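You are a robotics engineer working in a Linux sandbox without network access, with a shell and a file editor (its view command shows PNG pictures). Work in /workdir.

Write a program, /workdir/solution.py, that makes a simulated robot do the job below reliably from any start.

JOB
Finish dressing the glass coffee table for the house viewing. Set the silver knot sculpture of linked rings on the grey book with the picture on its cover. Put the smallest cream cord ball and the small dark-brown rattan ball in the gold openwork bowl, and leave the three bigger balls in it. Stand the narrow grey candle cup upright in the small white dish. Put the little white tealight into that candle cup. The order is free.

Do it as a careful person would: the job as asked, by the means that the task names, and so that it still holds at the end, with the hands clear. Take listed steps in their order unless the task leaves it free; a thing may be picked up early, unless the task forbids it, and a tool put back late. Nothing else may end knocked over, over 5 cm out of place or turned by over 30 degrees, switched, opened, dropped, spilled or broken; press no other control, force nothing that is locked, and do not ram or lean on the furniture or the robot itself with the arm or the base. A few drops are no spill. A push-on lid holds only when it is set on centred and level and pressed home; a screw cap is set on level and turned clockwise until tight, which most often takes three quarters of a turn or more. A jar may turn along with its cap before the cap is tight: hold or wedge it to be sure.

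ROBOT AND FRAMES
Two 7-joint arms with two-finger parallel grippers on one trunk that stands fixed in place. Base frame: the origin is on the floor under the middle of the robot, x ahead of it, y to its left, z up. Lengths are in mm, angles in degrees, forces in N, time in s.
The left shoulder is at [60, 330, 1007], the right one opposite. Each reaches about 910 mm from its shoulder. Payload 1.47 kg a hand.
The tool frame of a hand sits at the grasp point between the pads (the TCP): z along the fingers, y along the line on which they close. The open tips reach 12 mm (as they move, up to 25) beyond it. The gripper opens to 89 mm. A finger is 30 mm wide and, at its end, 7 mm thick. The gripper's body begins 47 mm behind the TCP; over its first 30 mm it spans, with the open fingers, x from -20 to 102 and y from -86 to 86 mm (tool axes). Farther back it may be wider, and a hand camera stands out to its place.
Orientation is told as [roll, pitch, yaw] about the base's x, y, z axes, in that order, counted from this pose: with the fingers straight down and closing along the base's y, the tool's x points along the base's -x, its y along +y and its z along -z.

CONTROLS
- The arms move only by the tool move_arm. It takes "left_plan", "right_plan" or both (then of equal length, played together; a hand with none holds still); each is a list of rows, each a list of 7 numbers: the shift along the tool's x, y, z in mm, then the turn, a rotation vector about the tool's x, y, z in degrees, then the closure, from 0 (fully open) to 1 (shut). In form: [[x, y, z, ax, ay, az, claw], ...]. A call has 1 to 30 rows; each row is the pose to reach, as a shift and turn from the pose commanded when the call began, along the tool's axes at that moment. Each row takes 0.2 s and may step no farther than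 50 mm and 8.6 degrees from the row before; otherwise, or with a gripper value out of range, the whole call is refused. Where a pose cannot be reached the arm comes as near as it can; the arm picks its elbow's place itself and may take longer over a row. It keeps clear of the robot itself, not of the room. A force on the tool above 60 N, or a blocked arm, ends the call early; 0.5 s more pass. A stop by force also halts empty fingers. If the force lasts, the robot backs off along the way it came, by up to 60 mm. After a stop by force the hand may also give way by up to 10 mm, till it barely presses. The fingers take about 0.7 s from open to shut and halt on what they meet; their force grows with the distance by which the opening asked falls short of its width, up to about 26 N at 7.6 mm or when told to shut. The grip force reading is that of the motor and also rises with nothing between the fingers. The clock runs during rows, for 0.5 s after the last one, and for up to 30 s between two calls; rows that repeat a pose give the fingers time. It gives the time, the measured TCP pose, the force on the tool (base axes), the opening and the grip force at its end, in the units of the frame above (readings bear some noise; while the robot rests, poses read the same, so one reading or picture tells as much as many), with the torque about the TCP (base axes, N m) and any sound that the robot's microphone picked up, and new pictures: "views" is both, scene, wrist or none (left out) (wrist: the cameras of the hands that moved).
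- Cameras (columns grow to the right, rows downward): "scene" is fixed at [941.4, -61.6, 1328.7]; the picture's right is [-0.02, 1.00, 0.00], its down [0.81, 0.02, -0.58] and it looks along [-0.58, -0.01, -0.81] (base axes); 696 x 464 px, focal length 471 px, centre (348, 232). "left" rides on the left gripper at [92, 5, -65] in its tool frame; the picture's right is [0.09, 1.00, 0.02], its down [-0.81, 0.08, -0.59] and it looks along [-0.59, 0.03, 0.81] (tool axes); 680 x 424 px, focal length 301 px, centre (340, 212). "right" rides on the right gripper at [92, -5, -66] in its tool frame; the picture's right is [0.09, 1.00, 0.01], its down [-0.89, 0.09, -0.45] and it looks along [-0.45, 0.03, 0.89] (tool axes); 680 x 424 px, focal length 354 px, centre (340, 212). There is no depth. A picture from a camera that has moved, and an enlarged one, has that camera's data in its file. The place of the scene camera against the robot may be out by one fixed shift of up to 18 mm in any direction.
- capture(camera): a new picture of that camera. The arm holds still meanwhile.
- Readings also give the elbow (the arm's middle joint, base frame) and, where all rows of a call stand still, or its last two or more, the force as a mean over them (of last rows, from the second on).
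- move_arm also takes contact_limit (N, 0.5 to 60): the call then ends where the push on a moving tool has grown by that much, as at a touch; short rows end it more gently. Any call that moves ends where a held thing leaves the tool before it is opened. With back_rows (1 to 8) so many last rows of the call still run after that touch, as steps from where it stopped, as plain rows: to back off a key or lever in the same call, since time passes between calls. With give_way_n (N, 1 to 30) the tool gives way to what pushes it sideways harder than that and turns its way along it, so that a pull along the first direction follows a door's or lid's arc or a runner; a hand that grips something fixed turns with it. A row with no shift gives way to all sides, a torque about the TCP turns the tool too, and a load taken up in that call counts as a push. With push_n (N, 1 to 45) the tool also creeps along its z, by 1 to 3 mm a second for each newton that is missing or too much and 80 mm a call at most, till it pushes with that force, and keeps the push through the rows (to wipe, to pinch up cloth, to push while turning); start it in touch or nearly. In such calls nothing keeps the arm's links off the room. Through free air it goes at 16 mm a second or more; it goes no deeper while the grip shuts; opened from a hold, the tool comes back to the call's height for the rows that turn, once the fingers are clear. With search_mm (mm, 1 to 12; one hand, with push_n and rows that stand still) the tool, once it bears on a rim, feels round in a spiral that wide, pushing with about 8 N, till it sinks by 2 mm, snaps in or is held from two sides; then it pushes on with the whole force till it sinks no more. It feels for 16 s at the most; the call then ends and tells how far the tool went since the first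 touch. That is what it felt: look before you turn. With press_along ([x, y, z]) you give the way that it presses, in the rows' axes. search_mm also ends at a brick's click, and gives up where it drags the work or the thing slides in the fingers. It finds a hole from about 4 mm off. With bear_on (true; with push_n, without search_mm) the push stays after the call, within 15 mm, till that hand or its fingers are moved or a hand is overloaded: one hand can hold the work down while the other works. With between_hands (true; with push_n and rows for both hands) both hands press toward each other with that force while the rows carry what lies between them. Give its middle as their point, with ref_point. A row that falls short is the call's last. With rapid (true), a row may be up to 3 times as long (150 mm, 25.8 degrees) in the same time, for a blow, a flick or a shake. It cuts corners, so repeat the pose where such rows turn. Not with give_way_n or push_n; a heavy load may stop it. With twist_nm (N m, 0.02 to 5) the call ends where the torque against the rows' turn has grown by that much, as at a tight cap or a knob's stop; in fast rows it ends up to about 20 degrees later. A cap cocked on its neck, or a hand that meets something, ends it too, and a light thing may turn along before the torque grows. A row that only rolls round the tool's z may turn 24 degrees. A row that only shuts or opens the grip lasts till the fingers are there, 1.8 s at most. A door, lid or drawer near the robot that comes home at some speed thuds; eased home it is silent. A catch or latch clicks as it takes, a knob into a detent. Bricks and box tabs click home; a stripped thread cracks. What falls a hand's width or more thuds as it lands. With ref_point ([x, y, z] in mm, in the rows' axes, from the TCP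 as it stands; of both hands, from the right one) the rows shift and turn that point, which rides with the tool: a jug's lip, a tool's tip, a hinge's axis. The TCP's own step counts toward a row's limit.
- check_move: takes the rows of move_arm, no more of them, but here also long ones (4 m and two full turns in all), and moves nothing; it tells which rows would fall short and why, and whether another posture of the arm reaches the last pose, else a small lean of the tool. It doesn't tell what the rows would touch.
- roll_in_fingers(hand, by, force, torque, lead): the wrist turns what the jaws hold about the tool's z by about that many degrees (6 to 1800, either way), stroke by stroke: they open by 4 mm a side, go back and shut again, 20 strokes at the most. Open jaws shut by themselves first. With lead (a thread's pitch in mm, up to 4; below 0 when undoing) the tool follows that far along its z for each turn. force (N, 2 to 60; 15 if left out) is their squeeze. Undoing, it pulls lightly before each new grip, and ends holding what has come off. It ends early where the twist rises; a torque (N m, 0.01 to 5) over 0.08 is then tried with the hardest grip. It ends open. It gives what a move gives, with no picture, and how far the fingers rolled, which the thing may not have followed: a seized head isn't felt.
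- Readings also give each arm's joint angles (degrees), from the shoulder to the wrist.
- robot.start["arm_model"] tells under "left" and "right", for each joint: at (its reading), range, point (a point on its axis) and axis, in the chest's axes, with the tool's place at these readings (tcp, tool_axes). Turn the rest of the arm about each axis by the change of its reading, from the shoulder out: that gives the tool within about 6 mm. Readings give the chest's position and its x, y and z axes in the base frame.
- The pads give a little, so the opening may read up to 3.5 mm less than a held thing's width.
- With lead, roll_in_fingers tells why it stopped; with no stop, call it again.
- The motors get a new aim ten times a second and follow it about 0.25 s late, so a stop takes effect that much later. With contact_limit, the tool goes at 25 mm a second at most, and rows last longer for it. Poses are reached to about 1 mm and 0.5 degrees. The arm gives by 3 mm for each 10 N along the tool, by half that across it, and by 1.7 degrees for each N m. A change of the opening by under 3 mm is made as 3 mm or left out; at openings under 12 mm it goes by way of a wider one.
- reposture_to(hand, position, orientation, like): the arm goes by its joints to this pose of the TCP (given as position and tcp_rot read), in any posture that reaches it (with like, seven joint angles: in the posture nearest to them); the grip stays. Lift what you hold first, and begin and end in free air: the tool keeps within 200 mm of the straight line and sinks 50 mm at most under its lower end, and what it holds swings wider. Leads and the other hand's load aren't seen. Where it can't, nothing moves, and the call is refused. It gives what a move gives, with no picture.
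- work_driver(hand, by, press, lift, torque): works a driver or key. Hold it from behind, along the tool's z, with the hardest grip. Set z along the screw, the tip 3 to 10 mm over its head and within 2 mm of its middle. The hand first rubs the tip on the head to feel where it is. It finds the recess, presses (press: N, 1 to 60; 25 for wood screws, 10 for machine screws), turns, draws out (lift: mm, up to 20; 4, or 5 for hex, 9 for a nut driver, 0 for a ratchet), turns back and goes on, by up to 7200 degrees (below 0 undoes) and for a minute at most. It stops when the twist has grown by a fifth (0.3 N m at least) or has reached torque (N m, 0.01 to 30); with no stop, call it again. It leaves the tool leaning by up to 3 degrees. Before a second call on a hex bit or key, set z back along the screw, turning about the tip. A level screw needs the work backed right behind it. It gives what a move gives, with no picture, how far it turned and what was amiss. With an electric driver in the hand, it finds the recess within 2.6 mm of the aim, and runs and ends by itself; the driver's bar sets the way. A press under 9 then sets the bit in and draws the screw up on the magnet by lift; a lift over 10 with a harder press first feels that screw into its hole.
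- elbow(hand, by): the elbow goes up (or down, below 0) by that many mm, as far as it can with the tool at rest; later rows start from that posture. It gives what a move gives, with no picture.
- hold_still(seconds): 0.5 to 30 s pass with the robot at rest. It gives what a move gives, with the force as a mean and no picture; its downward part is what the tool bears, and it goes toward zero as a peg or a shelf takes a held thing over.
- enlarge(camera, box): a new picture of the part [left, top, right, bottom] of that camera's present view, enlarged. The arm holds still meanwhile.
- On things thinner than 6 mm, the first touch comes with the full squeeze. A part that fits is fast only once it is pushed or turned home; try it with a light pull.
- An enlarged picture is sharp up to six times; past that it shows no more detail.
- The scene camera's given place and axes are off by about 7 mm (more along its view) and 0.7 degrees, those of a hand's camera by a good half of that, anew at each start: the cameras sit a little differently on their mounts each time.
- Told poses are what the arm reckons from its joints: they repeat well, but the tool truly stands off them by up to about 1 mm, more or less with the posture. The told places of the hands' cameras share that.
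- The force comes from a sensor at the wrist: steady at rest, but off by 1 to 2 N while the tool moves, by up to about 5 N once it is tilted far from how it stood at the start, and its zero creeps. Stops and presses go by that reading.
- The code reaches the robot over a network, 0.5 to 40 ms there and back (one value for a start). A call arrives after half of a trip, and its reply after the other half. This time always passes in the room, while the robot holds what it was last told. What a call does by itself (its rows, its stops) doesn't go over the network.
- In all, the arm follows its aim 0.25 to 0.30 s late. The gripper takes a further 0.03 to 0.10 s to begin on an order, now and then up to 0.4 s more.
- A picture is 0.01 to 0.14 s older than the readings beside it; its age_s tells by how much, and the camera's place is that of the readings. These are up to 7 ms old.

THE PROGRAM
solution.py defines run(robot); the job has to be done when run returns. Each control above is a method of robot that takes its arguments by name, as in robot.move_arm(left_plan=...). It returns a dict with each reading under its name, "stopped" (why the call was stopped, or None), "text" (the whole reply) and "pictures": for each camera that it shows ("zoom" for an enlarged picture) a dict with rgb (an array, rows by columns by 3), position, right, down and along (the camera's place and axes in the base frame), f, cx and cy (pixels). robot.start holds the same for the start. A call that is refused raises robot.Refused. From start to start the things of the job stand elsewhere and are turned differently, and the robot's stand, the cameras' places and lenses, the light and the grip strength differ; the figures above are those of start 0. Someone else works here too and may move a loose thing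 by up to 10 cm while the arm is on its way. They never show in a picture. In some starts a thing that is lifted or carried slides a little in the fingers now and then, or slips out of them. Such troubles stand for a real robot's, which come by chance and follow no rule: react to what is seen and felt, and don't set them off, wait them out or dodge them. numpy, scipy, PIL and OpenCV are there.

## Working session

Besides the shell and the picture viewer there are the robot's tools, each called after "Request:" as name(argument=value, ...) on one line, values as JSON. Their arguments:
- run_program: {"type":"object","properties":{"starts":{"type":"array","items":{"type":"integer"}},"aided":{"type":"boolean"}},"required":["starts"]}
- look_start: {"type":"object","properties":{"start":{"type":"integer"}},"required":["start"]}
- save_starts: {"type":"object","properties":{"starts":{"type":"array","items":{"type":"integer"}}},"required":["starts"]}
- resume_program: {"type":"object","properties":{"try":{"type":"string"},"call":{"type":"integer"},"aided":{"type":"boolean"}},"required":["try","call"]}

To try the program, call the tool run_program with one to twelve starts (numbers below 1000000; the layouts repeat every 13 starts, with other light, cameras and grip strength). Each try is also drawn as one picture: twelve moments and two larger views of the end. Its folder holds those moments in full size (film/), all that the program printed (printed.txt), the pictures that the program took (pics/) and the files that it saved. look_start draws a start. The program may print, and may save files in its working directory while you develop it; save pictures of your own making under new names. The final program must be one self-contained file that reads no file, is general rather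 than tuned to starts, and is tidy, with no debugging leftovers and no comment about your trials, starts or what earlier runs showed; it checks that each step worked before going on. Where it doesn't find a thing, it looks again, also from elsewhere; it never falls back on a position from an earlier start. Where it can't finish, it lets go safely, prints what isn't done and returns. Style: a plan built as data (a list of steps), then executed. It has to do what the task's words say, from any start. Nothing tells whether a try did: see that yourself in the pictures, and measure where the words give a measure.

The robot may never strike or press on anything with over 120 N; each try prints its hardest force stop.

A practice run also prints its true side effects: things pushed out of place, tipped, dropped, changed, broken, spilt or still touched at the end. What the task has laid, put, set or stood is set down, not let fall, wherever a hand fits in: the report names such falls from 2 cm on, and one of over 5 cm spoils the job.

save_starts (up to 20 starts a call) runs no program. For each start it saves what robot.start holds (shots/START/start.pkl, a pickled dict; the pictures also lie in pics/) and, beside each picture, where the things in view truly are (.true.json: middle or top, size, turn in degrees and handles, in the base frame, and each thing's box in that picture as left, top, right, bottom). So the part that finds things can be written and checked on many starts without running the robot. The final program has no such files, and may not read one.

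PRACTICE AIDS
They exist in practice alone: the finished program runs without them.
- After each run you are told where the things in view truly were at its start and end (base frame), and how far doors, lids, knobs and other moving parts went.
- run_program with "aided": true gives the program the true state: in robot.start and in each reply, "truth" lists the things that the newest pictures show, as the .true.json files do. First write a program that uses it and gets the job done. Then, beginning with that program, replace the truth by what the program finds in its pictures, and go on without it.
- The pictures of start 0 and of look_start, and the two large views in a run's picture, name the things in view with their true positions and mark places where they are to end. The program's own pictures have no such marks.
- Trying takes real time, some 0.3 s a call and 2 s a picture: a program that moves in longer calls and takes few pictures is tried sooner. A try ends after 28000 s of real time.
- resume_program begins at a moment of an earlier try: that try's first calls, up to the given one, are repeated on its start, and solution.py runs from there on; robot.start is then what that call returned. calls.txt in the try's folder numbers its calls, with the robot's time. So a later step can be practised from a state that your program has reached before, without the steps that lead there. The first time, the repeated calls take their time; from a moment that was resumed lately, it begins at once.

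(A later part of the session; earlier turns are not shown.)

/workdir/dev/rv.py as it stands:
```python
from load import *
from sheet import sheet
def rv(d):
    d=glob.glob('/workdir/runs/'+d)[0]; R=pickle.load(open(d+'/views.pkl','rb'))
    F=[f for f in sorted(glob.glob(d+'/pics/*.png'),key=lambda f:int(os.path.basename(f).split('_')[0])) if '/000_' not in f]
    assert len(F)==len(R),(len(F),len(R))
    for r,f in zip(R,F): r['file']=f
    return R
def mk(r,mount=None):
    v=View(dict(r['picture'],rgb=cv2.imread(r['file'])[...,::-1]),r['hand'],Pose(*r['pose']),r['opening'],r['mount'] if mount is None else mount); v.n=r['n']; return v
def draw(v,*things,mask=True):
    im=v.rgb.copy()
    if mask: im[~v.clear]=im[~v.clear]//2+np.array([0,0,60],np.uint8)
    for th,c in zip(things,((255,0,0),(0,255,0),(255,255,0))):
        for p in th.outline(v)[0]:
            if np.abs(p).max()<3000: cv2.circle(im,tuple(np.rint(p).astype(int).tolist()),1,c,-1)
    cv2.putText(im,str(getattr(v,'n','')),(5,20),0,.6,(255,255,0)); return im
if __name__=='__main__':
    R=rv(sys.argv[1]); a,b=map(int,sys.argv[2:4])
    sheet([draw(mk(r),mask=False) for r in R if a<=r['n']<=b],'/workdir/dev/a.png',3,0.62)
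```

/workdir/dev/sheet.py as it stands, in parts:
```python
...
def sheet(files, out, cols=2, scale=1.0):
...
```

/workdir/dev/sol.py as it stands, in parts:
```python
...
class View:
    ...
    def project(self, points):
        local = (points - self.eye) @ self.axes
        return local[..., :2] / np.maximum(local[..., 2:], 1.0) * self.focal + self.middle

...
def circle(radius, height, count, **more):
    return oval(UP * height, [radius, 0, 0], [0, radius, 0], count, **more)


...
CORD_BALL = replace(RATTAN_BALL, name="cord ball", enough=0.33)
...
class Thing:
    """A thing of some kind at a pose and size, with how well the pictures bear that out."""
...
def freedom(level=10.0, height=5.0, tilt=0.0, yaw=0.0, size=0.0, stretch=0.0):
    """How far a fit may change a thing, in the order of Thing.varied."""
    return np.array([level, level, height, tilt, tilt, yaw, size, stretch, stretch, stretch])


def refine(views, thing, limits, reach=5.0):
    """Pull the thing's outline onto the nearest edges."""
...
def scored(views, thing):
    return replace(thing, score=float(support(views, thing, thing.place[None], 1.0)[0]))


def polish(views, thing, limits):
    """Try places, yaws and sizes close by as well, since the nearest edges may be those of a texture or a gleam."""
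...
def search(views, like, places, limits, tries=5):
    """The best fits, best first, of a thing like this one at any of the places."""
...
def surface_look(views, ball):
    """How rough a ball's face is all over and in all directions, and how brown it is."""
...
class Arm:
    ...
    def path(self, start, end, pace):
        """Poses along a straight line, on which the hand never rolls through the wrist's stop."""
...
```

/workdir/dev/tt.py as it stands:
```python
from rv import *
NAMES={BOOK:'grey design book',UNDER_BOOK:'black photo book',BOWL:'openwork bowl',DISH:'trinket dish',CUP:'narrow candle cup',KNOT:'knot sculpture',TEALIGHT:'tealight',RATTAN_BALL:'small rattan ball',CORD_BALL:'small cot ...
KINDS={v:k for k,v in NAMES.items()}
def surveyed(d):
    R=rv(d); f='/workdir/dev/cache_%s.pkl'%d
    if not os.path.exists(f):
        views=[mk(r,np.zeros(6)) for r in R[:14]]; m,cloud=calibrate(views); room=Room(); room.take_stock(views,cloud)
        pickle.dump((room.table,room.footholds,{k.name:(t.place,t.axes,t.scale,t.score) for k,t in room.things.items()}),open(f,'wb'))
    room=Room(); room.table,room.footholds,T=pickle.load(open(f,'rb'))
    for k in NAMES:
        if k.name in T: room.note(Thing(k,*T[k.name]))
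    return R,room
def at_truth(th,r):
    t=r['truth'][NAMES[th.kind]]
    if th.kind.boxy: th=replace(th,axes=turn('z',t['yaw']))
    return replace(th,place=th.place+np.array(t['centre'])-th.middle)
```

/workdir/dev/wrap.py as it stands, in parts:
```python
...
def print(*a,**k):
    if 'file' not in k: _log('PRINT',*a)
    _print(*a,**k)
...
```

View /workdir/runs/038_start229/film.png

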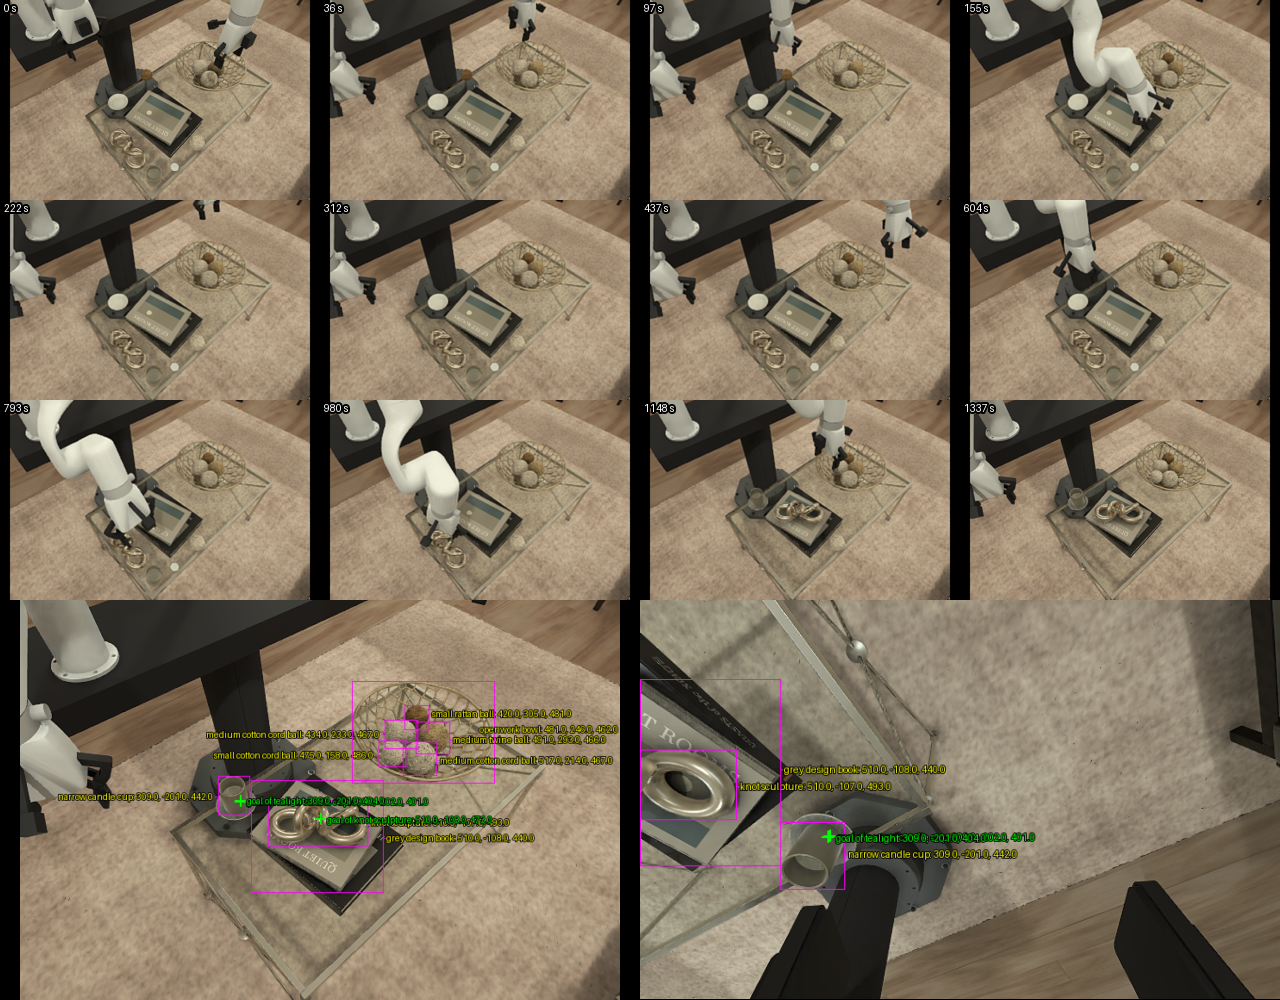

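```bash
cd /workdir && sh dev/build.sh && tail -3 solution.py && cat src/10_view.py | head -150
```

```text
    finally:
        _pickle.dump(_S['views'],open('views.pkl','wb'))
        _log('END cpu %.0f'%_time.process_time())


# ---------------------------------------------------------------- pictures

class View:
    """One picture of a hand camera, with the pose of the hand and the camera's mount error."""

    def __init__(self, picture, hand, pose, opening, mount):
        self.rgb = np.ascontiguousarray(picture["rgb"])
        self.hand, self.pose = hand, pose
        self.focal = picture["f"]
        self.middle = np.array([picture["cx"], picture["cy"]]) - 0.5
        self.told_eye = np.array(picture["position"], float)
        self.told_axes = np.column_stack([picture["right"], picture["down"], picture["along"]])
        self.set_mount(mount)
        self.share = 0.5  # how much of an outline has to show for a full score
        self.clear = np.pad(np.ones(np.subtract(self.rgb.shape[:2], 12), bool), 6)
        for block in finger_blocks(opening):
            self._cover(self.project(pose[0] + block @ pose[1].T))
        # Log brightness and two colour differences: in these, shade only adds an offset.
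        red, green, blue = np.moveaxis(np.log(self.rgb.astype(np.float32) + 20.0), -1, 0)
        self.tones = np.dstack([(red + green + blue) / 3, red - blue, (red + blue) / 2 - green])

    def set_mount(self, mount):
        self.eye = self.told_eye + self.told_axes @ mount[:3]
        self.axes = self.told_axes @ Rotation.from_rotvec(mount[3:], degrees=True).as_matrix()

    def project(self, points):
        local = (points - self.eye) @ self.axes
        return local[..., :2] / np.maximum(local[..., 2:], 1.0) * self.focal + self.middle

    def pixels_per_mm(self, place):
        return self.focal / max(np.linalg.norm(place - self.eye), 60.0)

    def rays(self, pixels):
        flat = (pixels - self.middle) / self.focal
        return unit(np.concatenate([flat, np.ones_like(flat[..., :1])], -1) @ self.axes.T)

    def outline(self, points, tangents, radii):
        """Pixels and edge normals of the outline of tubes (of sharp edges, where the radius is 0)."""
        local = np.moveaxis((points - self.eye) @ self.axes, -1, 0).astype(np.float32, order="C")
        tx, ty, tz = np.moveaxis(tangents @ self.axes, -1, 0).astype(np.float32, order="C")
        distance = np.sqrt((local * local).sum(0))
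        sx, sy, sz = sight = local / distance
        side = np.stack([ty * sz - tz * sy, tz * sx - tx * sz, tx * sy - ty * sx])
        sine = np.clip(radii.astype(np.float32) / distance, -0.9, 0.9)
        normal = side * np.sqrt((1 - sine * sine) / ((side * side).sum(0) + 1e-9)) - sight * sine
        local += normal * (sine * distance)
        pixels = local[:2] * (self.focal / np.maximum(local[2], 1e-3))
        normal = normal[:2] / np.sqrt(normal[0] ** 2 + normal[1] ** 2 + 1e-9)
        return np.moveaxis(pixels, 0, -1) + self.middle.astype(np.float32), np.moveaxis(normal, 0, -1)

    def cells(self, pixels):
        """Rows and columns of the pixels; those outside land on the border, which is never clear."""
        height, width = self.rgb.shape[:2]
        return (np.clip(pixels[..., 1] + 0.5, 0, height - 1).astype(np.intp),
                np.clip(pixels[..., 0] + 0.5, 0, width - 1).astype(np.intp))

    def _cover(self, pixels):
        hull = cv2.convexHull(np.clip(np.rint(pixels), -5000, 5000).astype(np.int32))
        covered = cv2.fillConvexPoly(np.zeros(self.clear.shape, np.uint8), hull, 1)
        self.clear = self.clear & (cv2.dilate(covered, np.ones((13, 13), np.uint8)) == 0)
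        self._edges = {}

    def without(self, thing):
        """The same view, blind where the thing is."""
        view = copy.copy(self)
        view._cover(thing.outline(self)[0])
        view.share = 0.25
        return view

    def shown(self, thing):
        """The share of the thing's outline that is in plain sight."""
        return self.clear[self.cells(thing.outline(self)[0])].mean()

    def edges(self, blur):
        """Per pixel the edge normal as a doubled-angle vector: of length near 1 on a clear edge, else near 0."""
        if blur not in self._edges:
            tones = cv2.GaussianBlur(self.tones, (0, 0), max(0.7, 0.4 * blur))
            gx, gy = (cv2.Scharr(tones, cv2.CV_32F, *order, scale=1 / 32) for order in ((1, 0), (0, 1)))
            tensor = np.dstack([(gx * gx - gy * gy).sum(-1), (2 * gx * gy).sum(-1), (gx * gx + gy * gy).sum(-1)])
            tensor *= self.clear[..., None] / np.sqrt(tensor[..., 2:] + 1e-4)
            tensor = cv2.GaussianBlur(tensor, (0, 0), blur)
            self._edges[blur] = tensor[..., :2] / (tensor[..., 2:] + 0.012 / np.sqrt(blur, dtype=np.float32))
        return self._edges[blur]

    def nearest_edges(self, pixels, normals, reach):
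        """Shift along each normal to the most likely edge within reach (pixels), and how far that edge is trusted."""
        steps = np.arange(-np.ceil(reach) - 2, np.ceil(reach) + 2.1, 0.5)
        line = pixels[:, None] + normals[:, None] * steps[:, None]
        along = normals[:, None, ::-1] * [1, -1]
        profile = np.mean([cv2.remap(self.tones, (line + k * along).astype(np.float32), None, cv2.INTER_LINEAR,
                                     borderMode=cv2.BORDER_REPLICATE) for k in (-2, -1, 0, 1, 2)], 0)
        slope = 2 * np.linalg.norm(ndimage.gaussian_filter1d(profile, 1.2, axis=1, order=1), axis=2)
        before, here, after = slope[:, :-2], slope[:, 1:-1], slope[:, 2:]
        merit = (here >= before) * (here > after) * here / (here + 0.04) * np.exp(-(steps[1:-1] / reach) ** 2)
        pick = np.arange(len(pixels)), merit.argmax(1)
        bend = np.minimum(before[pick] - 2 * here[pick] + after[pick], -1e-9)
        shift = steps[1:-1][pick[1]] + np.clip(0.25 * (before[pick] - after[pick]) / bend, -0.25, 0.25)
        return shift, merit[pick] * self.clear[self.cells(pixels)]


def ray_gaps(first, second, pixels_first, pixels_second):
    """For matched pixels of two views: by how many pixels their rays miss each other, and where they meet."""
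    a, b = first.rays(pixels_first), second.rays(pixels_second)
    base = second.eye - first.eye
    across = np.cross(a, b)
    sine = np.maximum(np.linalg.norm(across, axis=1), 1e-6)
    depth_a = (np.cross(base, b) * across).sum(1) / sine ** 2
    spread = np.hypot(np.linalg.norm(np.cross(base, a), axis=1), np.linalg.norm(np.cross(base, b), axis=1))
    return across @ base / spread * first.focal, first.eye + a * depth_a[:, None]


def match_views(views):
    """Pairs of views with the pixels at which they show the same features."""
    sift = cv2.SIFT_create(nfeatures=1200, contrastThreshold=0.012, enable_precise_upscale=True)
    features = []
    for view in views:
        grey = cv2.cvtColor(view.rgb, cv2.COLOR_RGB2GRAY)
        keys, descriptors = sift.detectAndCompute(grey, view.clear.astype(np.uint8))
        if len(keys) > 1:
            features.append((view, np.array([key.pt for key in keys]), unit(descriptors)))
    pairs = []
    for (first, at_first, look_first), (second, at_second, look_second) in itertools.combinations(features, 2):
        if np.linalg.norm(first.eye - second.eye) < 60:
            continue
        unlike = 1 - look_first @ look_second.T
        best, runner_up = np.partition(unlike, 1, axis=1)[:, :2].T
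        distinct = best < 0.6 * runner_up
        a, b = at_first[distinct], at_second[unlike.argmin(1)[distinct]]
        gaps, points = ray_gaps(first, second, a, b)
        good = (np.abs(gaps) < 9) & (points[:, 2] > -80) & (points[:, 2] < 620)
        if good.sum() >= 8:
            pairs.append((first, second, a[good], b[good]))
    return pairs


def calibrate(views):
    """Find each hand camera's mount error, so that rays to shared features meet; also gives these features in space."""
    pairs = match_views(views)
    expected = np.tile([4.0, 4.0, 4.0, 0.4, 0.4, 0.4], 2)

    def misfit(values):
        for view in views:
            view.set_mount(values.reshape(2, 6)[HANDS.index(view.hand)])
        return np.concatenate([ray_gaps(*pair)[0] for pair in pairs] + [0.3 * values / expected] * 20)

    values = np.zeros(12)
    for tolerance in (2.0, 0.6):
        values = least_squares(misfit, values, loss="cauchy", f_scale=tolerance, x_scale=expected, max_nfev=12).x
```

Request:
run_program(starts=[229,230,224,228], aided=true)

```text
start 229: the program ran to its end; ended at 1744 s after 1163 calls; force stops 0; side effects: none; picture: runs/039_start229/film.png
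truly, at the start (base frame, mm): knot sculpture middle [534.0, -301.0, 435.0], turned 2.0 degrees; grey design book middle [510.0, -108.0, 440.0], turned -162.0 degrees; small cotton cord ball middle [712.0, -60.0, 424.0], turned -65.0 degrees; small rattan ball middle [262.0, 10.0, 423.0], turned 100.0 degrees; narrow candle cup middle [707.0, -290.0, 435.0], turned -88.0 degrees; trinket dish top [309.0, -202.0, 401.0], turned 77.0 degrees; tealight middle [724.0, -198.0, 401.0], turned 83.0 degrees; votive top [707.0, -290.0, 397.0], turned -88.0 degrees; medium cotton cord ball middle [516.0, 213.0, 466.0], turned 11.0 degrees; openwork bowl middle [480.0, 245.0, 462.0], turned 9.0 degrees; medium cotton cord ball middle [433.0, 233.0, 467.0], turned 3.0 degrees; medium twine ball middle [491.0, 292.0, 466.0], turned 5.0 degrees; grey design book cover middle [511.0, -109.0, 450.0], turned to -0.0 degrees (shut 0.0, open 175.0); black photo book cover middle [522.0, -92.0, 428.0], turned to -0.0 degrees (shut 0.0, open 175.0); black photo book middle [523.0, -94.0, 411.0], turned 9.0 degrees; glass coffee table middle [490.0, 76.0, 200.0], turned -87.0 degrees
truly, at the end (base frame, mm): knot sculpture middle [510.0, -108.0, 493.0], turned 48.0 degrees; grey design book middle [510.0, -108.0, 440.0], turned -162.0 degrees; small cotton cord ball middle [712.0, -60.0, 424.0], turned -65.0 degrees; small rattan ball middle [559.0, 270.0, 479.0], turned 176.0 degrees; narrow candle cup middle [310.0, -200.0, 442.0], turned -57.0 degrees; trinket dish top [309.0, -202.0, 401.0], turned 77.0 degrees; votive top [310.0, -200.0, 404.0], turned -57.0 degrees; medium twine ball middle [491.0, 292.0, 466.0], turned 5.0 degrees; medium cotton cord ball middle [433.0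, 233.0, 467.0], turned 3.0 degrees; openwork bowl middle [480.0, 245.0, 462.0], turned 9.0 degrees; medium cotton cord ball middle [516.0, 213.0, 466.0], turned 11.0 degrees
truly, parts that move: grey design book cover turns from 0 (shut) to 175 (open) degrees: -0 at the start, -0 to -0 on the way, -0 at the end; black photo book cover turns from 0 (shut) to 175 (open) degrees: -0 at the start, -0 to -0 on the way, -0 at the end
put the small cord ball in the bowl: the cord ball is not where it was
put the small cord ball in the bowl: the cord ball is not where it was
put the small cord ball in the bowl: the cord ball is not where it was
put the small cord ball in the bowl: the cord ball is not where it was
put the small cord ball in the bowl: the cord ball is not where it was
put the small cord ball in the bowl: the cord ball is not where it was
put the small cord ball in the bowl: the cord ball is not where it was
put the small cord ball in the bowl: the cord ball is not where it was
put the tealight into the cup: the tealight is not where it was
put the small cord ball in the bowl: the cord ball is not where it was
put the small cord ball in the bowl: the cord ball is not where it was
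put the small cord ball in the bowl: the cord ball is not where it was
put the small cord ball in the bowl: the cord ball is not where it was
put the small cord ball in the bowl: the cord ball is not where it was
put the small cord ball in the bowl: the cord ball is not where it was
put the small cord ball in the bowl: the cord ball is not where it was
put the small cord ball in the bowl: the cord ball is not where it was
not done: put the small cord ball in the bowl

start 230: the program ran to its end; ended at 383 s after 259 calls; force stops 0; side effects: none; picture: runs/039_start230/film.png
truly, at the start (base frame, mm): knot sculpture middle [394.0, -315.0, 435.0], turned 6.0 degrees; grey design book middle [486.0, -77.0, 440.0], turned 81.0 degrees; small cotton cord ball middle [656.0, 42.0, 422.0], turned -48.0 degrees; small rattan ball middle [254.0, -1.0, 421.0], turned 57.0 degrees; narrow candle cup middle [668.0, -296.0, 433.0], turned -147.0 degrees; trinket dish top [265.0, -167.0, 399.0], turned -85.0 degrees; tealight middle [665.0, -154.0, 399.0], turned 105.0 degrees; votive top [668.0, -296.0, 395.0], turned -147.0 degrees; grey design book cover middle [484.0, -76.0, 450.0], turned to -0.0 degrees (shut 0.0, open 175.0); black photo book cover middle [473.0, -93.0, 427.0], turned to -0.0 degrees (shut 0.0, open 175.0); black photo book middle [475.0, -94.0, 410.0], turned 81.0 degrees; medium cotton cord ball middle [398.0, 230.0, 466.0], turned 69.0 degrees; medium cotton cord ball middle [450.0, 298.0, 464.0], turned 77.0 degrees; openwork bowl middle [406.0, 278.0, 460.0], turned 75.0 degrees; glass coffee table middle [436.0, 74.0, 201.0], turned -84.0 degrees
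truly, at the end (base frame, mm): knot sculpture middle [486.0, -77.0, 495.0], turned 101.0 degrees; grey design book middle [486.0, -77.0, 440.0], turned 81.0 degrees; small cotton cord ball middle [327.0, 252.0, 480.0], turned -1.0 degrees; openwork bowl top [405.0, 283.0, 420.0], turned 74.0 degrees; small rattan ball middle [470.0, 232.0, 477.0], turned 83.0 degrees; narrow candle cup middle [266.0, -165.0, 441.0], turned -112.0 degrees; trinket dish top [265.0, -167.0, 399.0], turned -85.0 degrees; votive top [266.0, -165.0, 402.0], turned -112.0 degrees; medium twine ball middle [368.0, 313.0, 464.0], turned 70.0 degrees; medium cotton cord ball middle [450.0, 302.0, 465.0], turned 76.0 degrees; openwork bowl middle [405.0, 283.0, 460.0], turned 74.0 degrees; medium cotton cord ball middle [397.0, 235.0, 465.0], turned 67.0 degrees
truly, parts that move: grey design book cover turns from 0 (shut) to 175 (open) degrees: -0 at the start, -0 to -0 on the way, -0 at the end; black photo book cover turns from 0 (shut) to 175 (open) degrees: -0 at the start, -0 to -0 on the way, -0 at the end

start 224: the program ran to its end; ended at 397 s after 262 calls; force stops 0; side effects: none; picture: runs/039_start224/film.png
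truly, at the start (base frame, mm): knot sculpture middle [510.0, -250.0, 426.0], turned -175.0 degrees; grey design book middle [486.0, -17.0, 430.0], turned -98.0 degrees; small cotton cord ball middle [686.0, -44.0, 416.0], turned 170.0 degrees; small rattan ball middle [310.0, 53.0, 415.0], turned -104.0 degrees; narrow candle cup middle [704.0, -224.0, 428.0], turned -86.0 degrees; trinket dish top [306.0, -184.0, 393.0], turned 85.0 degrees; tealight middle [718.0, -135.0, 393.0], turned -23.0 degrees; votive top [704.0, -224.0, 389.0], turned -86.0 degrees; medium cotton cord ball middle [517.0, 336.0, 460.0], turned 170.0 degrees; medium twine ball middle [447.0, 291.0, 458.0], turned 172.0 degrees; openwork bowl middle [468.0, 334.0, 455.0], turned 176.0 degrees; grey design book cover middle [488.0, -18.0, 439.0], turned to -0.0 degrees (shut 0.0, open 175.0); medium cotton cord ball middle [440.0, 374.0, 459.0], turned 178.0 degrees; black photo book cover middle [507.0, -17.0, 419.0], turned to -0.0 degrees (shut 0.0, open 175.0); black photo book middle [508.0, -17.0, 403.0], turned 82.0 degrees; glass coffee table middle [486.0, 128.0, 197.0], turned -86.0 degrees
truly, at the end (base frame, mm): knot sculpture middle [485.0, -17.0, 481.0], turned -69.0 degrees; grey design book middle [486.0, -17.0, 430.0], turned -98.0 degrees; small cotton cord ball middle [514.0, 264.0, 475.0], turned 110.0 degrees; small rattan ball middle [386.0, 332.0, 471.0], turned -51.0 degrees; narrow candle cup middle [306.0, -184.0, 435.0], turned -36.0 degrees; trinket dish top [306.0, -184.0, 393.0], turned 85.0 degrees; tealight middle [308.0, -183.0, 404.0], turned -22.0 degrees; votive top [306.0, -184.0, 396.0], turned -36.0 degrees; medium cotton cord ball middle [441.0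, 376.0, 459.0], turned 178.0 degrees; openwork bowl middle [468.0, 334.0, 455.0], turned 176.0 degrees; medium cotton cord ball middle [517.0, 337.0, 460.0], turned 172.0 degrees; medium twine ball middle [446.0, 293.0, 458.0], turned 171.0 degrees
truly, parts that move: grey design book cover turns from 0 (shut) to 175 (open) degrees: -0 at the start, -0 to -0 on the way, -0 at the end; black photo book cover turns from 0 (shut) to 175 (open) degrees: -0 at the start, -0 to -0 on the way, -0 at the end

start 228: the program ran to its end; ended at 428 s after 286 calls; force stops 0; side effects: none; picture: runs/039_start228/film.png
truly, at the start (base frame, mm): knot sculpture middle [465.0, -263.0, 423.0], turned -7.0 degrees; grey design book middle [475.0, -64.0, 428.0], turned -93.0 degrees; small cotton cord ball middle [676.0, 67.0, 409.0], turned -96.0 degrees; openwork bowl top [498.0, 327.0, 407.0], turned 132.0 degrees; small rattan ball middle [307.0, 160.0, 408.0], turned -96.0 degrees; narrow candle cup middle [634.0, -280.0, 420.0], turned -97.0 degrees; trinket dish top [274.0, -44.0, 386.0], turned 6.0 degrees; tealight middle [640.0, -58.0, 387.0], turned -71.0 degrees; votive top [634.0, -280.0, 383.0], turned -97.0 degrees; medium cotton cord ball middle [533.0, 296.0, 451.0], turned 127.0 degrees; openwork bowl middle [498.0, 327.0, 445.0], turned 132.0 degrees; medium twine ball middle [455.0, 311.0, 449.0], turned 129.0 degrees; medium cotton cord ball middle [505.0, 373.0, 450.0], turned 134.0 degrees; grey design book cover middle [476.0, -64.0, 438.0], turned to -0.0 degrees (shut 0.0, open 175.0)
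truly, at the end (base frame, mm): knot sculpture middle [475.0, -64.0, 483.0], turned 106.0 degrees; grey design book middle [475.0, -64.0, 428.0], turned -93.0 degrees; small cotton cord ball middle [576.0, 355.0, 461.0], turned -72.0 degrees; small rattan ball middle [441.0, 378.0, 463.0], turned -115.0 degrees; narrow candle cup middle [275.0, -44.0, 427.0], turned -48.0 degrees; trinket dish top [274.0, -44.0, 386.0], turned 6.0 degrees; votive top [275.0, -44.0, 390.0], turned -48.0 degrees; medium cotton cord ball middle [509.0, 375.0, 449.0], turned 137.0 degrees; medium twine ball middle [460.0, 313.0, 449.0], turned 128.0 degrees; openwork bowl middle [504.0, 329.0, 445.0], turned 132.0 degrees; medium cotton cord ball middle [538.0, 296.0, 451.0], turned 119.0 degrees
truly, parts that move: grey design book cover turns from 0 (shut) to 175 (open) degrees: -0 at the start, -0 to -0 on the way, -0 at the end; black photo book cover turns from 0 (shut) to 175 (open) degrees: -0 at the start, -0 to -0 on the way, -0 at the end
stand the candle cup in the dish: the candle cup is not where it was
```

```bash
cd /workdir && grep -n -i "cord\|stock" runs/039_start229/log.txt | head -50 | cut -c1-190; grep -n "CORD_BALL =\|RATTAN_BALL =" -A2 src/20_shape.py
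```

```text
8: 48  65.4     fit  14 v 31360 p 0.5s cord ball [711.6 -59.8 424.8] s0.49 k1.012 ERR [-0.4  0.2  1.1]
9: 48  65.4 stock 19.8s table 393.6 [393.0, 530.0] grey book [ 510.2 -107.8  451.4] s0.81 k0.995 ERR [0.2 0.2 0.5] yaw -0
24: 83 142.9 CHOOSE 0.1s cord ball right [705.5 -62.  436.1] spin-3 lean[30.  0.] spare3 cost 8.7 None
25: 88 150.8     fit cord ball 1 v 49 p 0.1s None
26: 88 150.8     fit cord ball 1 v 2025 p 0.0s None
27: 88 150.8   UNCONFIRMED cord ball shown 1.00
28: 88 150.8 PRINT put the small cord ball in the bowl: the cord ball is not where it was
29: 97 163.0     fit  3 v 3721 p 0.3s cord ball [711.4 -60.3 424.8] s0.50 k1.012 ERR [-0.6 -0.3  1.1]
31:108 180.2 CHOOSE 0.1s cord ball right [705.3 -62.5 436.1] spin-3 lean[30.  0.] spare4 cost 8.7 None
32:113 187.8     fit cord ball 1 v 49 p 0.1s None
33:113 187.8     fit  1 v 2025 p 0.1s cord ball [639.6  -0.  460.1] s0.34 k1.012 ERR [-72.4  60.   36.4]
34:113 187.8   UNCONFIRMED cord ball shown 1.00
35:113 187.8 PRINT put the small cord ball in the bowl: the cord ball is not where it was
36:122 199.8     fit  3 v 3721 p 0.3s cord ball [711.5 -60.3 425.1] s0.49 k1.012 ERR [-0.5 -0.3  1.4]
46:179 278.3     fit  14 v 49 p 0.2s cord ball [711.8 -59.8 423.7] s0.55 k1.013 ERR [-0.2  0.2  0. ]
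47:179 278.3 stock 4.7s table 392.6 [393.0, 530.0] grey book [ 510.4 -107.7  450.6] s0.83 k0.995 ERR [ 0.4  0.3 -0.4] yaw -0
48:179 278.3 CHOOSE 0.1s cord ball right [705.7 -62.1 435. ] spin-3 lean[30.  0.] spare2 cost 8.9 None
49:184 293.2     fit cord ball 1 v 49 p 0.1s None
50:184 293.2     fit cord ball 1 v 2025 p 0.0s None
51:184 293.2   UNCONFIRMED cord ball shown 1.00
52:184 293.2 PRINT put the small cord ball in the bowl: the cord ball is not where it was
53:193 305.5     fit  3 v 3721 p 0.3s cord ball [711.6 -60.3 424.2] s0.47 k1.013 ERR [-0.4 -0.3  0.4]
63:250 384.9     fit  14 v 49 p 0.2s cord ball [711.7 -60.1 423.3] s0.51 k1.011 ERR [-0.3 -0.1 -0.4]
64:250 384.9 stock 4.9s table 392.6 [393.0, 530.0] grey book [ 510.4 -107.9  450. ] s0.81 k0.996 ERR [ 0.4  0.1 -0.9] yaw -0
65:250 384.9 CHOOSE 0.1s cord ball right [705.6 -62.3 434.6] spin-3 lean[30.  0.] spare2 cost 8.9 None
66:255 399.4     fit cord ball 1 v 49 p 0.1s None
67:255 399.4     fit cord ball 1 v 2025 p 0.0s None
68:255 399.4   UNCONFIRMED cord ball shown 1.00
69:255 399.4 PRINT put the small cord ball in the bowl: the cord ball is not where it was
70:264 411.7     fit  3 v 3721 p 0.3s cord ball [711.6 -60.2 424.1] s0.49 k1.011 ERR [-0.4 -0.2  0.3]
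80:321 490.6     fit  14 v 49 p 0.3s cord ball [711.7 -59.9 424. ] s0.50 k1.012 ERR [-0.3  0.1  0.2]
81:321 490.6 stock 4.9s table 392.8 [393.0, 530.0] grey book [ 510.2 -107.7  450.7] s0.81 k0.995 ERR [ 0.2  0.3 -0.3] yaw -0
82:321 490.6 CHOOSE 0.1s cord ball right [705.6 -62.1 435.3] spin-3 lean[30.  0.] spare3 cost 8.8 None
83:326 504.8     fit cord ball 1 v 49 p 0.1s None
84:326 504.8     fit cord ball 1 v 2025 p 0.0s None
85:326 504.8   UNCONFIRMED cord ball shown 1.00
86:326 504.8 PRINT put the small cord ball in the bowl: the cord ball is not where it was
87:335 516.6     fit  3 v 3721 p 0.3s cord ball [711.7 -60.1 424.3] s0.48 k1.012 ERR [-0.3 -0.1  0.6]
97:392 595.5     fit  14 v 49 p 0.2s cord ball [711.7 -59.8 423.9] s0.52 k1.012 ERR [-0.3  0.2  0.1]
98:392 595.5 stock 4.7s table 392.7 [393.0, 530.0] grey book [ 510.2 -107.6  450.6] s0.82 k0.995 ERR [ 0.2  0.4 -0.4] yaw -0
99:392 595.5 CHOOSE 0.1s cord ball right [705.6 -62.  435.1] spin-3 lean[30.  0.] spare3 cost 8.9 None
100:397 610.1     fit cord ball 1 v 49 p 0.1s None
101:397 610.1     fit cord ball 1 v 2025 p 0.0s None
102:397 610.1   UNCONFIRMED cord ball shown 1.00
103:397 610.1 PRINT put the small cord ball in the bowl: the cord ball is not where it was
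104:406 622.0     fit  3 v 3721 p 0.3s cord ball [711.5 -60.3 424.5] s0.47 k1.012 ERR [-0.5 -0.3  0.8]
114:463 701.3     fit  14 v 49 p 0.2s cord ball [711.9 -59.7 423.8] s0.54 k1.013 ERR [-0.1  0.3  0.1]
115:463 701.3 stock 4.7s table 392.7 [393.0, 530.0] grey book [ 510.4 -107.7  450.7] s0.83 k0.996 ERR [ 0.4  0.3 -0.2] yaw -0
116:463 701.3 CHOOSE 0.1s cord ball right [705.8 -61.9 435.1] spin-3 lean[30.  0.] spare2 cost 8.9 None
117:468 716.7     fit cord ball 1 v 49 p 0.1s None
105:RATTAN_BALL = Kind("rattan ball", sphere(31.5), (31.5, 31.5), -31, 31.5, 5, 0.4, lumps=(np.zeros((1, 3)), 31.5))
106:CORD_BALL = replace(RATTAN_BALL, name="cord ball", enough=0.33)
107-SMALL_BALLS = (RATTAN_BALL, CORD_BALL)
108-DISH_FLOOR = 7.5
```

```bash
cd /workdir/dev && cat > t27.py <<'EOF'
from tt import *
R=rv('039_start229')
ims=[]
for r in R:
    if r['n'] in (88,91,94,97,113,184):
        v=mk(r); th=at_truth(Thing(CORD_BALL,np.zeros(3),scale=np.full(3,1.012)),r)
        f=polish([v],scored([v],refine([v],th,freedom(height=0),4)),freedom(height=0))
        print(r['n'],r['hand'],round(scored([v],th).score,2),round(f.score,2),(f.place-th.place).round(1),surface_look([v],f)*1000)
        im=v.rgb.copy(); p=v.project(th.place); cv2.circle(im,tuple(np.rint(p).astype(int).tolist()),3,(255,0,0),-1); ims.append(im)
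sheet(ims,'/workdir/dev/a.png',2,0.9)
EOF
python3 t27.py
```

```text
88 right 0.26 0.33 [-1.2 -0.7  0. ] [ 45.7 165.1]
91 right 0.51 0.57 [-0.9  0.   0. ] [ 41.4 169.8]
94 right 0.4 0.44 [-0.8 -0.2  0. ] [ 49.6 168. ]
97 right 0.49 0.5 [-0.7 -0.9  0. ] [ 39.9 162.1]
113 right 0.33 0.36 [-0.8 -0.3  0. ] [ 40.7 165.1]
184 right 0.38 0.39 [-0.5 -0.1  0. ] [ 43.1 166.4]
```

View /workdir/dev/a.png

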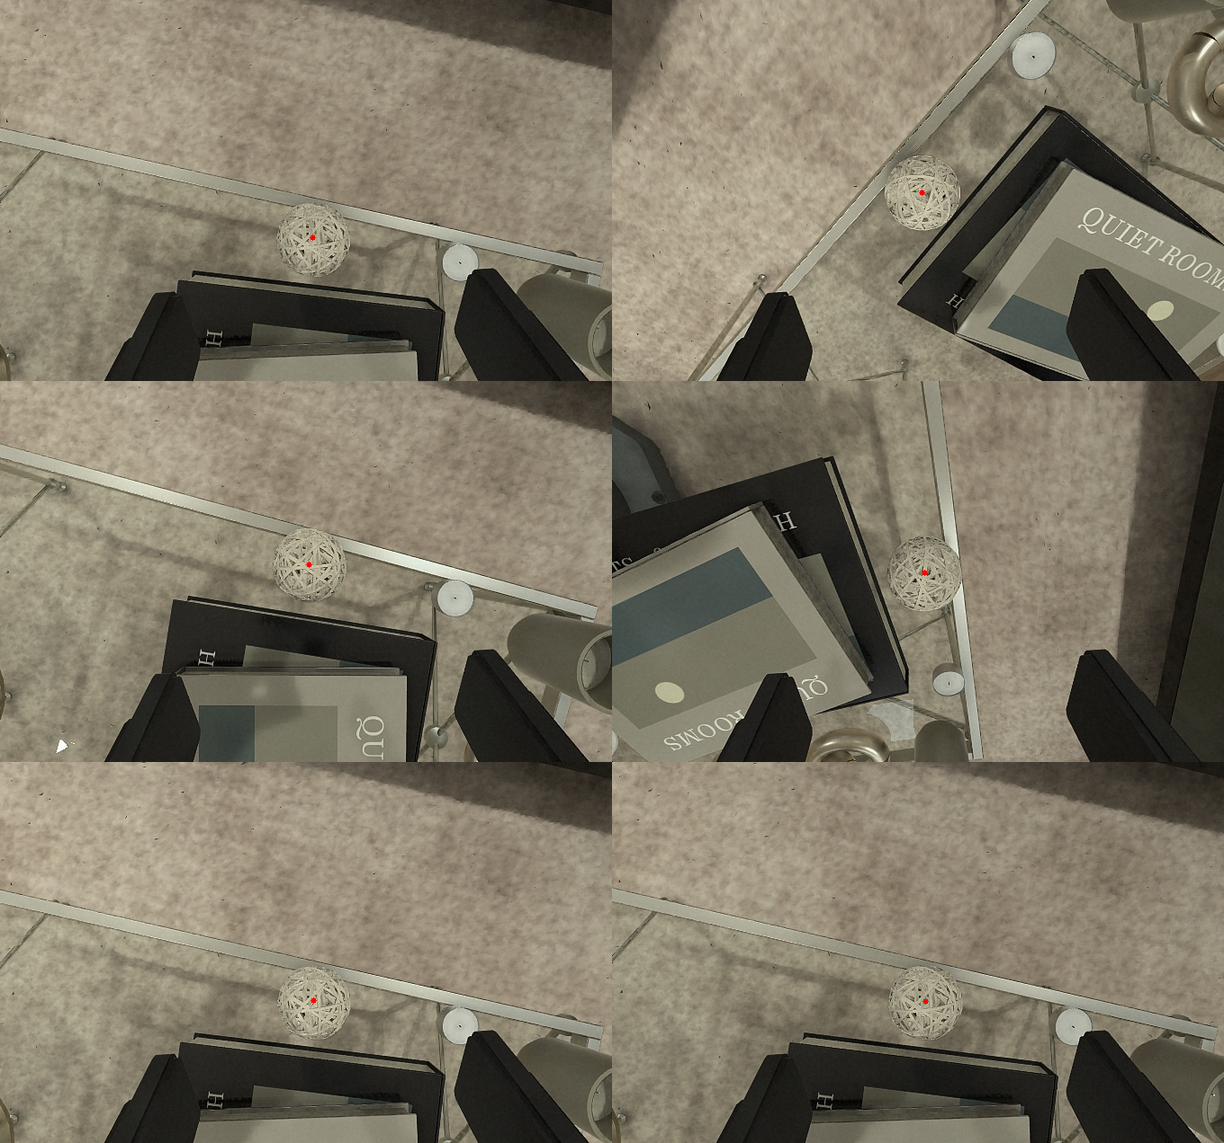

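```bash
cd /workdir/dev && cat ../src/20_shape.py | sed -n 60,200p; cat load.py; ls -d ../runs/*/views.pkl | wc -l; nproc
```

```text
KNOT_RINGS = np.array([  # centre and two half axes of each ring
    [[-61.8, 0.1, 11.4], [40.1, 2.3, -0.6], [-1.0, 34.4, 1.9]],
    [[-23.1, -0.9, 42.7], [13.5, 28.8, -1.5], [-10.0, 1.7, 30.6]],
    [[11.2, -0.8, 38.3], [-8.0, 23.9, 0.1], [4.1, -0.2, 24.4]],
    [[46.0, -0.9, 41.9], [32.6, 19.0, 15.0], [3.0, -11.3, 24.8]],
    [[61.6, -0.7, 10.9], [40.6, -0.5, 2.0], [0.3, 34.4, 1.8]]])


def knot_shape():
    """The outlines of the rings, without the stretches that lie under other rings."""
    shape = joined(tube_oval(*ring, 26, KNOT_TUBE) for ring in KNOT_RINGS)
    flank = shape.points + shape.radii[:, None] * unit(np.cross(shape.tangents, -UP))
    apart = shape.points[None] - flank[:, None]
    covered = ((np.hypot(apart[..., 0], apart[..., 1]) < KNOT_TUBE - 2) & (apart[..., 2] > 0)).any(1)
    return Shape(*(values[~covered] for values in vars(shape).values()))


@dataclass(frozen=True, eq=False)
class Kind:
    """What one sort of thing looks like at its usual size, and how it is searched for."""
    name: str
    shape: Shape
    half: tuple          # half its length and width
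    bottom: float
    top: float
    step: float          # mesh of the search grid
    enough: float        # the support from which it counts as found
    yaws: tuple = (0.0,)
    boxy: bool = False
    lumps: tuple = ()    # centres and radius of the spheres that make it up; with none it is a plain block


BOOK = Kind("grey book", rectangle(-120, 120, -93, 93, 12) + rectangle(-96, 96, -71, 38, 9)
            + line([-96, -27, 0.0], [96, -27, 0.0], 14), (120, 93), -22, 0, 8, 0.5, tuple(range(0, 360, 6)), True)
UNDER_BOOK = Kind("black book", rectangle(-145, 145, -115.5, 115.5, 16),
                  (145, 115.5), -36, 0, 5, 0.3, tuple(range(-90, 90, 3)), True)
BIG_BALLS = np.array([49 * direction(yaw) + 73 * UP for yaw in (0, 120, 240)])
BOWL = Kind("bowl", circle(166, 134, 60, tube=-3.5) + joined(sphere(42.3, centre) for centre in BIG_BALLS),
            (173, 173), 0, 139, 8, 0.25, tuple(range(-60, 60, 10)), lumps=(BIG_BALLS, 42.3))
DISH = Kind("dish", circle(49.5, 22, 48), (50, 50), 0, 22, 5, 0.5)
CUP = Kind("candle cup", circle(31, 84, 28) + circle(27, 84, 28) + circle(29.3, 5, 20, outward=True)
           + flanks(30.3, 84, 7), (31, 31), 0, 84, 5, 0.42)
TEALIGHT = Kind("tealight", circle(17, 14.5, 32), (17.3, 17.3), 0, 15.4, 3.5, 0.5)
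KNOT = Kind("knot", knot_shape(), (112, 46), 0, 84, 8, 0.27, tuple(range(0, 360, 10)), True,
            (joined(oval(*ring, 24) for ring in KNOT_RINGS).points, KNOT_TUBE))
RATTAN_BALL = Kind("rattan ball", sphere(31.5), (31.5, 31.5), -31, 31.5, 5, 0.4, lumps=(np.zeros((1, 3)), 31.5))
CORD_BALL = replace(RATTAN_BALL, name="cord ball", enough=0.33)
SMALL_BALLS = (RATTAN_BALL, CORD_BALL)
DISH_FLOOR = 7.5


def bowl_lining(offset):
    """Radii and heights of the surface that runs inside the bowl's wall at the given distance."""
    radii = np.linspace(0, 166, 30)
    slope = np.arctan(250 * radii / 166 ** 2)
    return radii - (offset + 4) * np.sin(slope), 9 + 125 * (radii / 166) ** 2 + (offset + 4) * np.cos(slope)


@dataclass(frozen=True, eq=False)
class Thing:
    """A thing of some kind at a pose and size, with how well the pictures bear that out."""
    kind: Kind
    place: np.ndarray
    axes: np.ndarray = field(default_factory=lambda: np.eye(3))
    scale: np.ndarray = field(default_factory=lambda: np.ones(3))
    score: float = 0.0

    def point(self, local):
        return self.place + (self.scale * local) @ self.axes.T

    def outline(self, view):
        shape = self.kind.shape
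        return view.outline(self.point(shape.points), shape.tangents @ self.axes.T, shape.radii * self.scale[1])

    def faces(self, view):
        shape = self.kind.shape
        return ((view.eye - self.point(shape.points)) * (shape.facing @ self.axes.T)).sum(1) >= 0

    def varied(self, change):
        """Shifted by change[:3], turned by change[3:6], grown by change[6] percent and stretched by change[7:]."""
        return replace(self, place=self.place + change[:3], scale=self.scale * (1 + (change[6] + change[7:]) / 100),
                       axes=Rotation.from_rotvec(change[3:6], degrees=True).as_matrix() @ self.axes)

    def gap(self, points):
        """Level distance of points from the thing's footprint; below 0 inside it."""
        local = np.abs((points - self.middle) @ turn("z", self.yaw))[..., :2]
        if not self.kind.boxy:
            return np.linalg.norm(local, axis=-1) - self.radius
        beyond = local - self.scale[:2] * self.kind.half
        return np.linalg.norm(np.maximum(beyond, 0), axis=-1) + np.minimum(beyond.max(-1), 0)

    def distance(self, points):
        """Distance of points from the thing and from all that is under it; below 0 inside."""
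        gap, above = self.gap(points), points[..., 2] - self.top
        distance = block = np.hypot(np.maximum(gap, 0), np.maximum(above, 0)) + np.minimum(np.maximum(gap, above), 0)
        if self.kind.lumps:
            centres, radius = self.kind.lumps
            apart = points[block < 20][:, None] - self.point(centres)
            apart[..., 2] = np.maximum(apart[..., 2], 0)
            distance = block.copy()
            distance[block < 20] = np.linalg.norm(apart, axis=-1).min(1) - radius * self.scale[0]
        if self.kind is BOWL:
            spoke = gap + self.radius
            wall = self.bottom + self.scale[2] * np.interp(spoke / self.scale[0], *bowl_lining(0))
            distance = np.minimum(distance, np.maximum(block, (points[..., 2] - wall) / np.hypot(1, spoke / 110)))
        return distance

    def carried(self, start, end):
        """Where the thing is once the hand that holds it has gone from one pose to another."""
        rotation = end.axes @ start.axes.T
        return replace(self, place=end.position + rotation @ (self.place - start.position), axes=rotation @ self.axes)

    @property
    def middle(self):
        return self.point(UP * (self.kind.bottom + self.kind.top) / 2)

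    @property
    def radius(self):
        return float(self.kind.half[0] * self.scale[0])

    @property
    def top(self):
        return float(self.place[2] + self.kind.top * self.scale[2])

    @property
    def bottom(self):
        return float(self.place[2] + self.kind.bottom * self.scale[2])

    @property
    def yaw(self):
        return heading(self.axes[:, 0])

    @property
    def tilt(self):
        return float(np.degrees(np.arccos(np.clip(self.axes[2, 2], -1, 1))))
import sys, glob, pickle, os, time, numpy as np, cv2
sys.path.insert(0,'/workdir/dev')
import sol
from sol import *
np.set_printoptions(precision=1, suppress=True, linewidth=170)
def load(s, cal=True):
    d=pickle.load(open(sorted(glob.glob(f'/workdir/runs/*_start{s}/survey.pkl'))[-1],'rb'))
    f=f'/workdir/dev/cal{s}.pkl'
    mk=lambda m:[View(v,v['hand'],v['pose'],v['width'],m[v['hand']]) for v in d['views']]
    m={h:np.zeros(6) for h in HANDS}; cloud=None
    if cal:
        if not os.path.exists(f): pickle.dump(calibrate(mk(m)),open(f,'wb'))
        m,cloud=pickle.load(open(f,'rb'))
    return mk(m), d['truth'], cloud, m
48
2
```

```bash
cd /workdir/dev && cat > conf.py <<'EOF'
from tt import *
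import re
BY={k.name:k for k in NAMES}
def confirms(d):
    """(view record, kind, scale) of every confirm in a wrapped aided run"""
    try: R=rv(d)
    except Exception as e: return []
    byn={r['n']:r for r in R}; out=[]; seen=set(); scale={}
    for l in open(f'/workdir/runs/{d}/log.txt'):
        m=re.match(r'\s*(\d+)\s+\S+\s+fit (.*?) ?(\d+) v (\d+) p \S+ (.*)',l)
        if not m: continue
        n=int(m[1]); name=m[2].strip() or re.match(r'(.*?) \[',m[5])[1]
        k=re.search(r' k(\d\.\d+)',l)
        if k: scale[name]=float(k[1])
        if m[3]=='1' and (n,name) not in seen and n in byn and NAMES[BY[name]] in byn[n]['truth']:
            seen.add((n,name)); s=re.search(r' s(\d\.\d+)',l); e=re.search(r'ERR \[(.*?)\]',l)
            out.append((byn[n],BY[name],scale.get(name,1.0),s and float(s[1]),e and np.array(e[1].split(),float)))
    return out
RUNS=sorted(os.path.basename(os.path.dirname(f)) for f in glob.glob('/workdir/runs/*/views.pkl') if int(os.path.basename(os.path.dirname(f))[:3])>=18)
if __name__=='__main__':
    from collections import defaultdict
    S=defaultdict(list); E=defaultdict(list)
    for d in RUNS:
        for r,k,sc,s,e in confirms(d):
            key=(k.name,bool(r['held']))
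            if s and e is not None and np.hypot(*e[:2])<12: S[key].append(s); E[key].append(np.hypot(*e[:2]))
    np.set_printoptions(precision=2)
    for k in sorted(S): print(k,'enough',BY[k[0]].enough,len(S[k]),'lowest',np.sort(S[k])[:6],'median %.2f'%np.median(S[k]),'err',np.sort(E[k])[-4:].round(1))
EOF
python3 conf.py
```

```text
('bowl', True) enough 0.25 62 lowest [0.33 0.43 0.44 0.45 0.46 0.47] median 0.57 err [2.1 2.3 3.  8.6]
('candle cup', False) enough 0.42 83 lowest [0.47 0.49 0.49 0.49 0.5  0.5 ] median 0.58 err [2.5 2.7 6.1 6.5]
('candle cup', True) enough 0.42 62 lowest [0.44 0.44 0.44 0.45 0.46 0.46] median 0.53 err [2.1 2.1 2.3 2.9]
('cord ball', False) enough 0.33 68 lowest [0.45 0.45 0.45 0.46 0.47 0.47] median 0.60 err [1.6 1.7 1.8 1.8]
('dish', False) enough 0.5 3 lowest [0.78 0.8  0.8 ] median 0.80 err [5.7 6.  6.3]
('dish', True) enough 0.5 70 lowest [0.69 0.7  0.7  0.71 0.71 0.72] median 0.85 err [2.4 2.5 5.8 6.4]
('grey book', True) enough 0.5 30 lowest [0.6  0.64 0.65 0.68 0.73 0.73] median 0.79 err [2.2 2.5 2.6 2.6]
('knot', False) enough 0.27 62 lowest [0.43 0.43 0.44 0.44 0.45 0.45] median 0.49 err [2.9 2.9 3.  3.3]
('rattan ball', False) enough 0.4 64 lowest [0.6  0.61 0.62 0.64 0.68 0.68] median 0.75 err [2.1 2.1 2.2 2.3]
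('tealight', False) enough 0.5 104 lowest [0.72 0.75 0.78 0.78 0.78 0.78] median 0.86 err [2.2 2.2 2.3 2.7]
```

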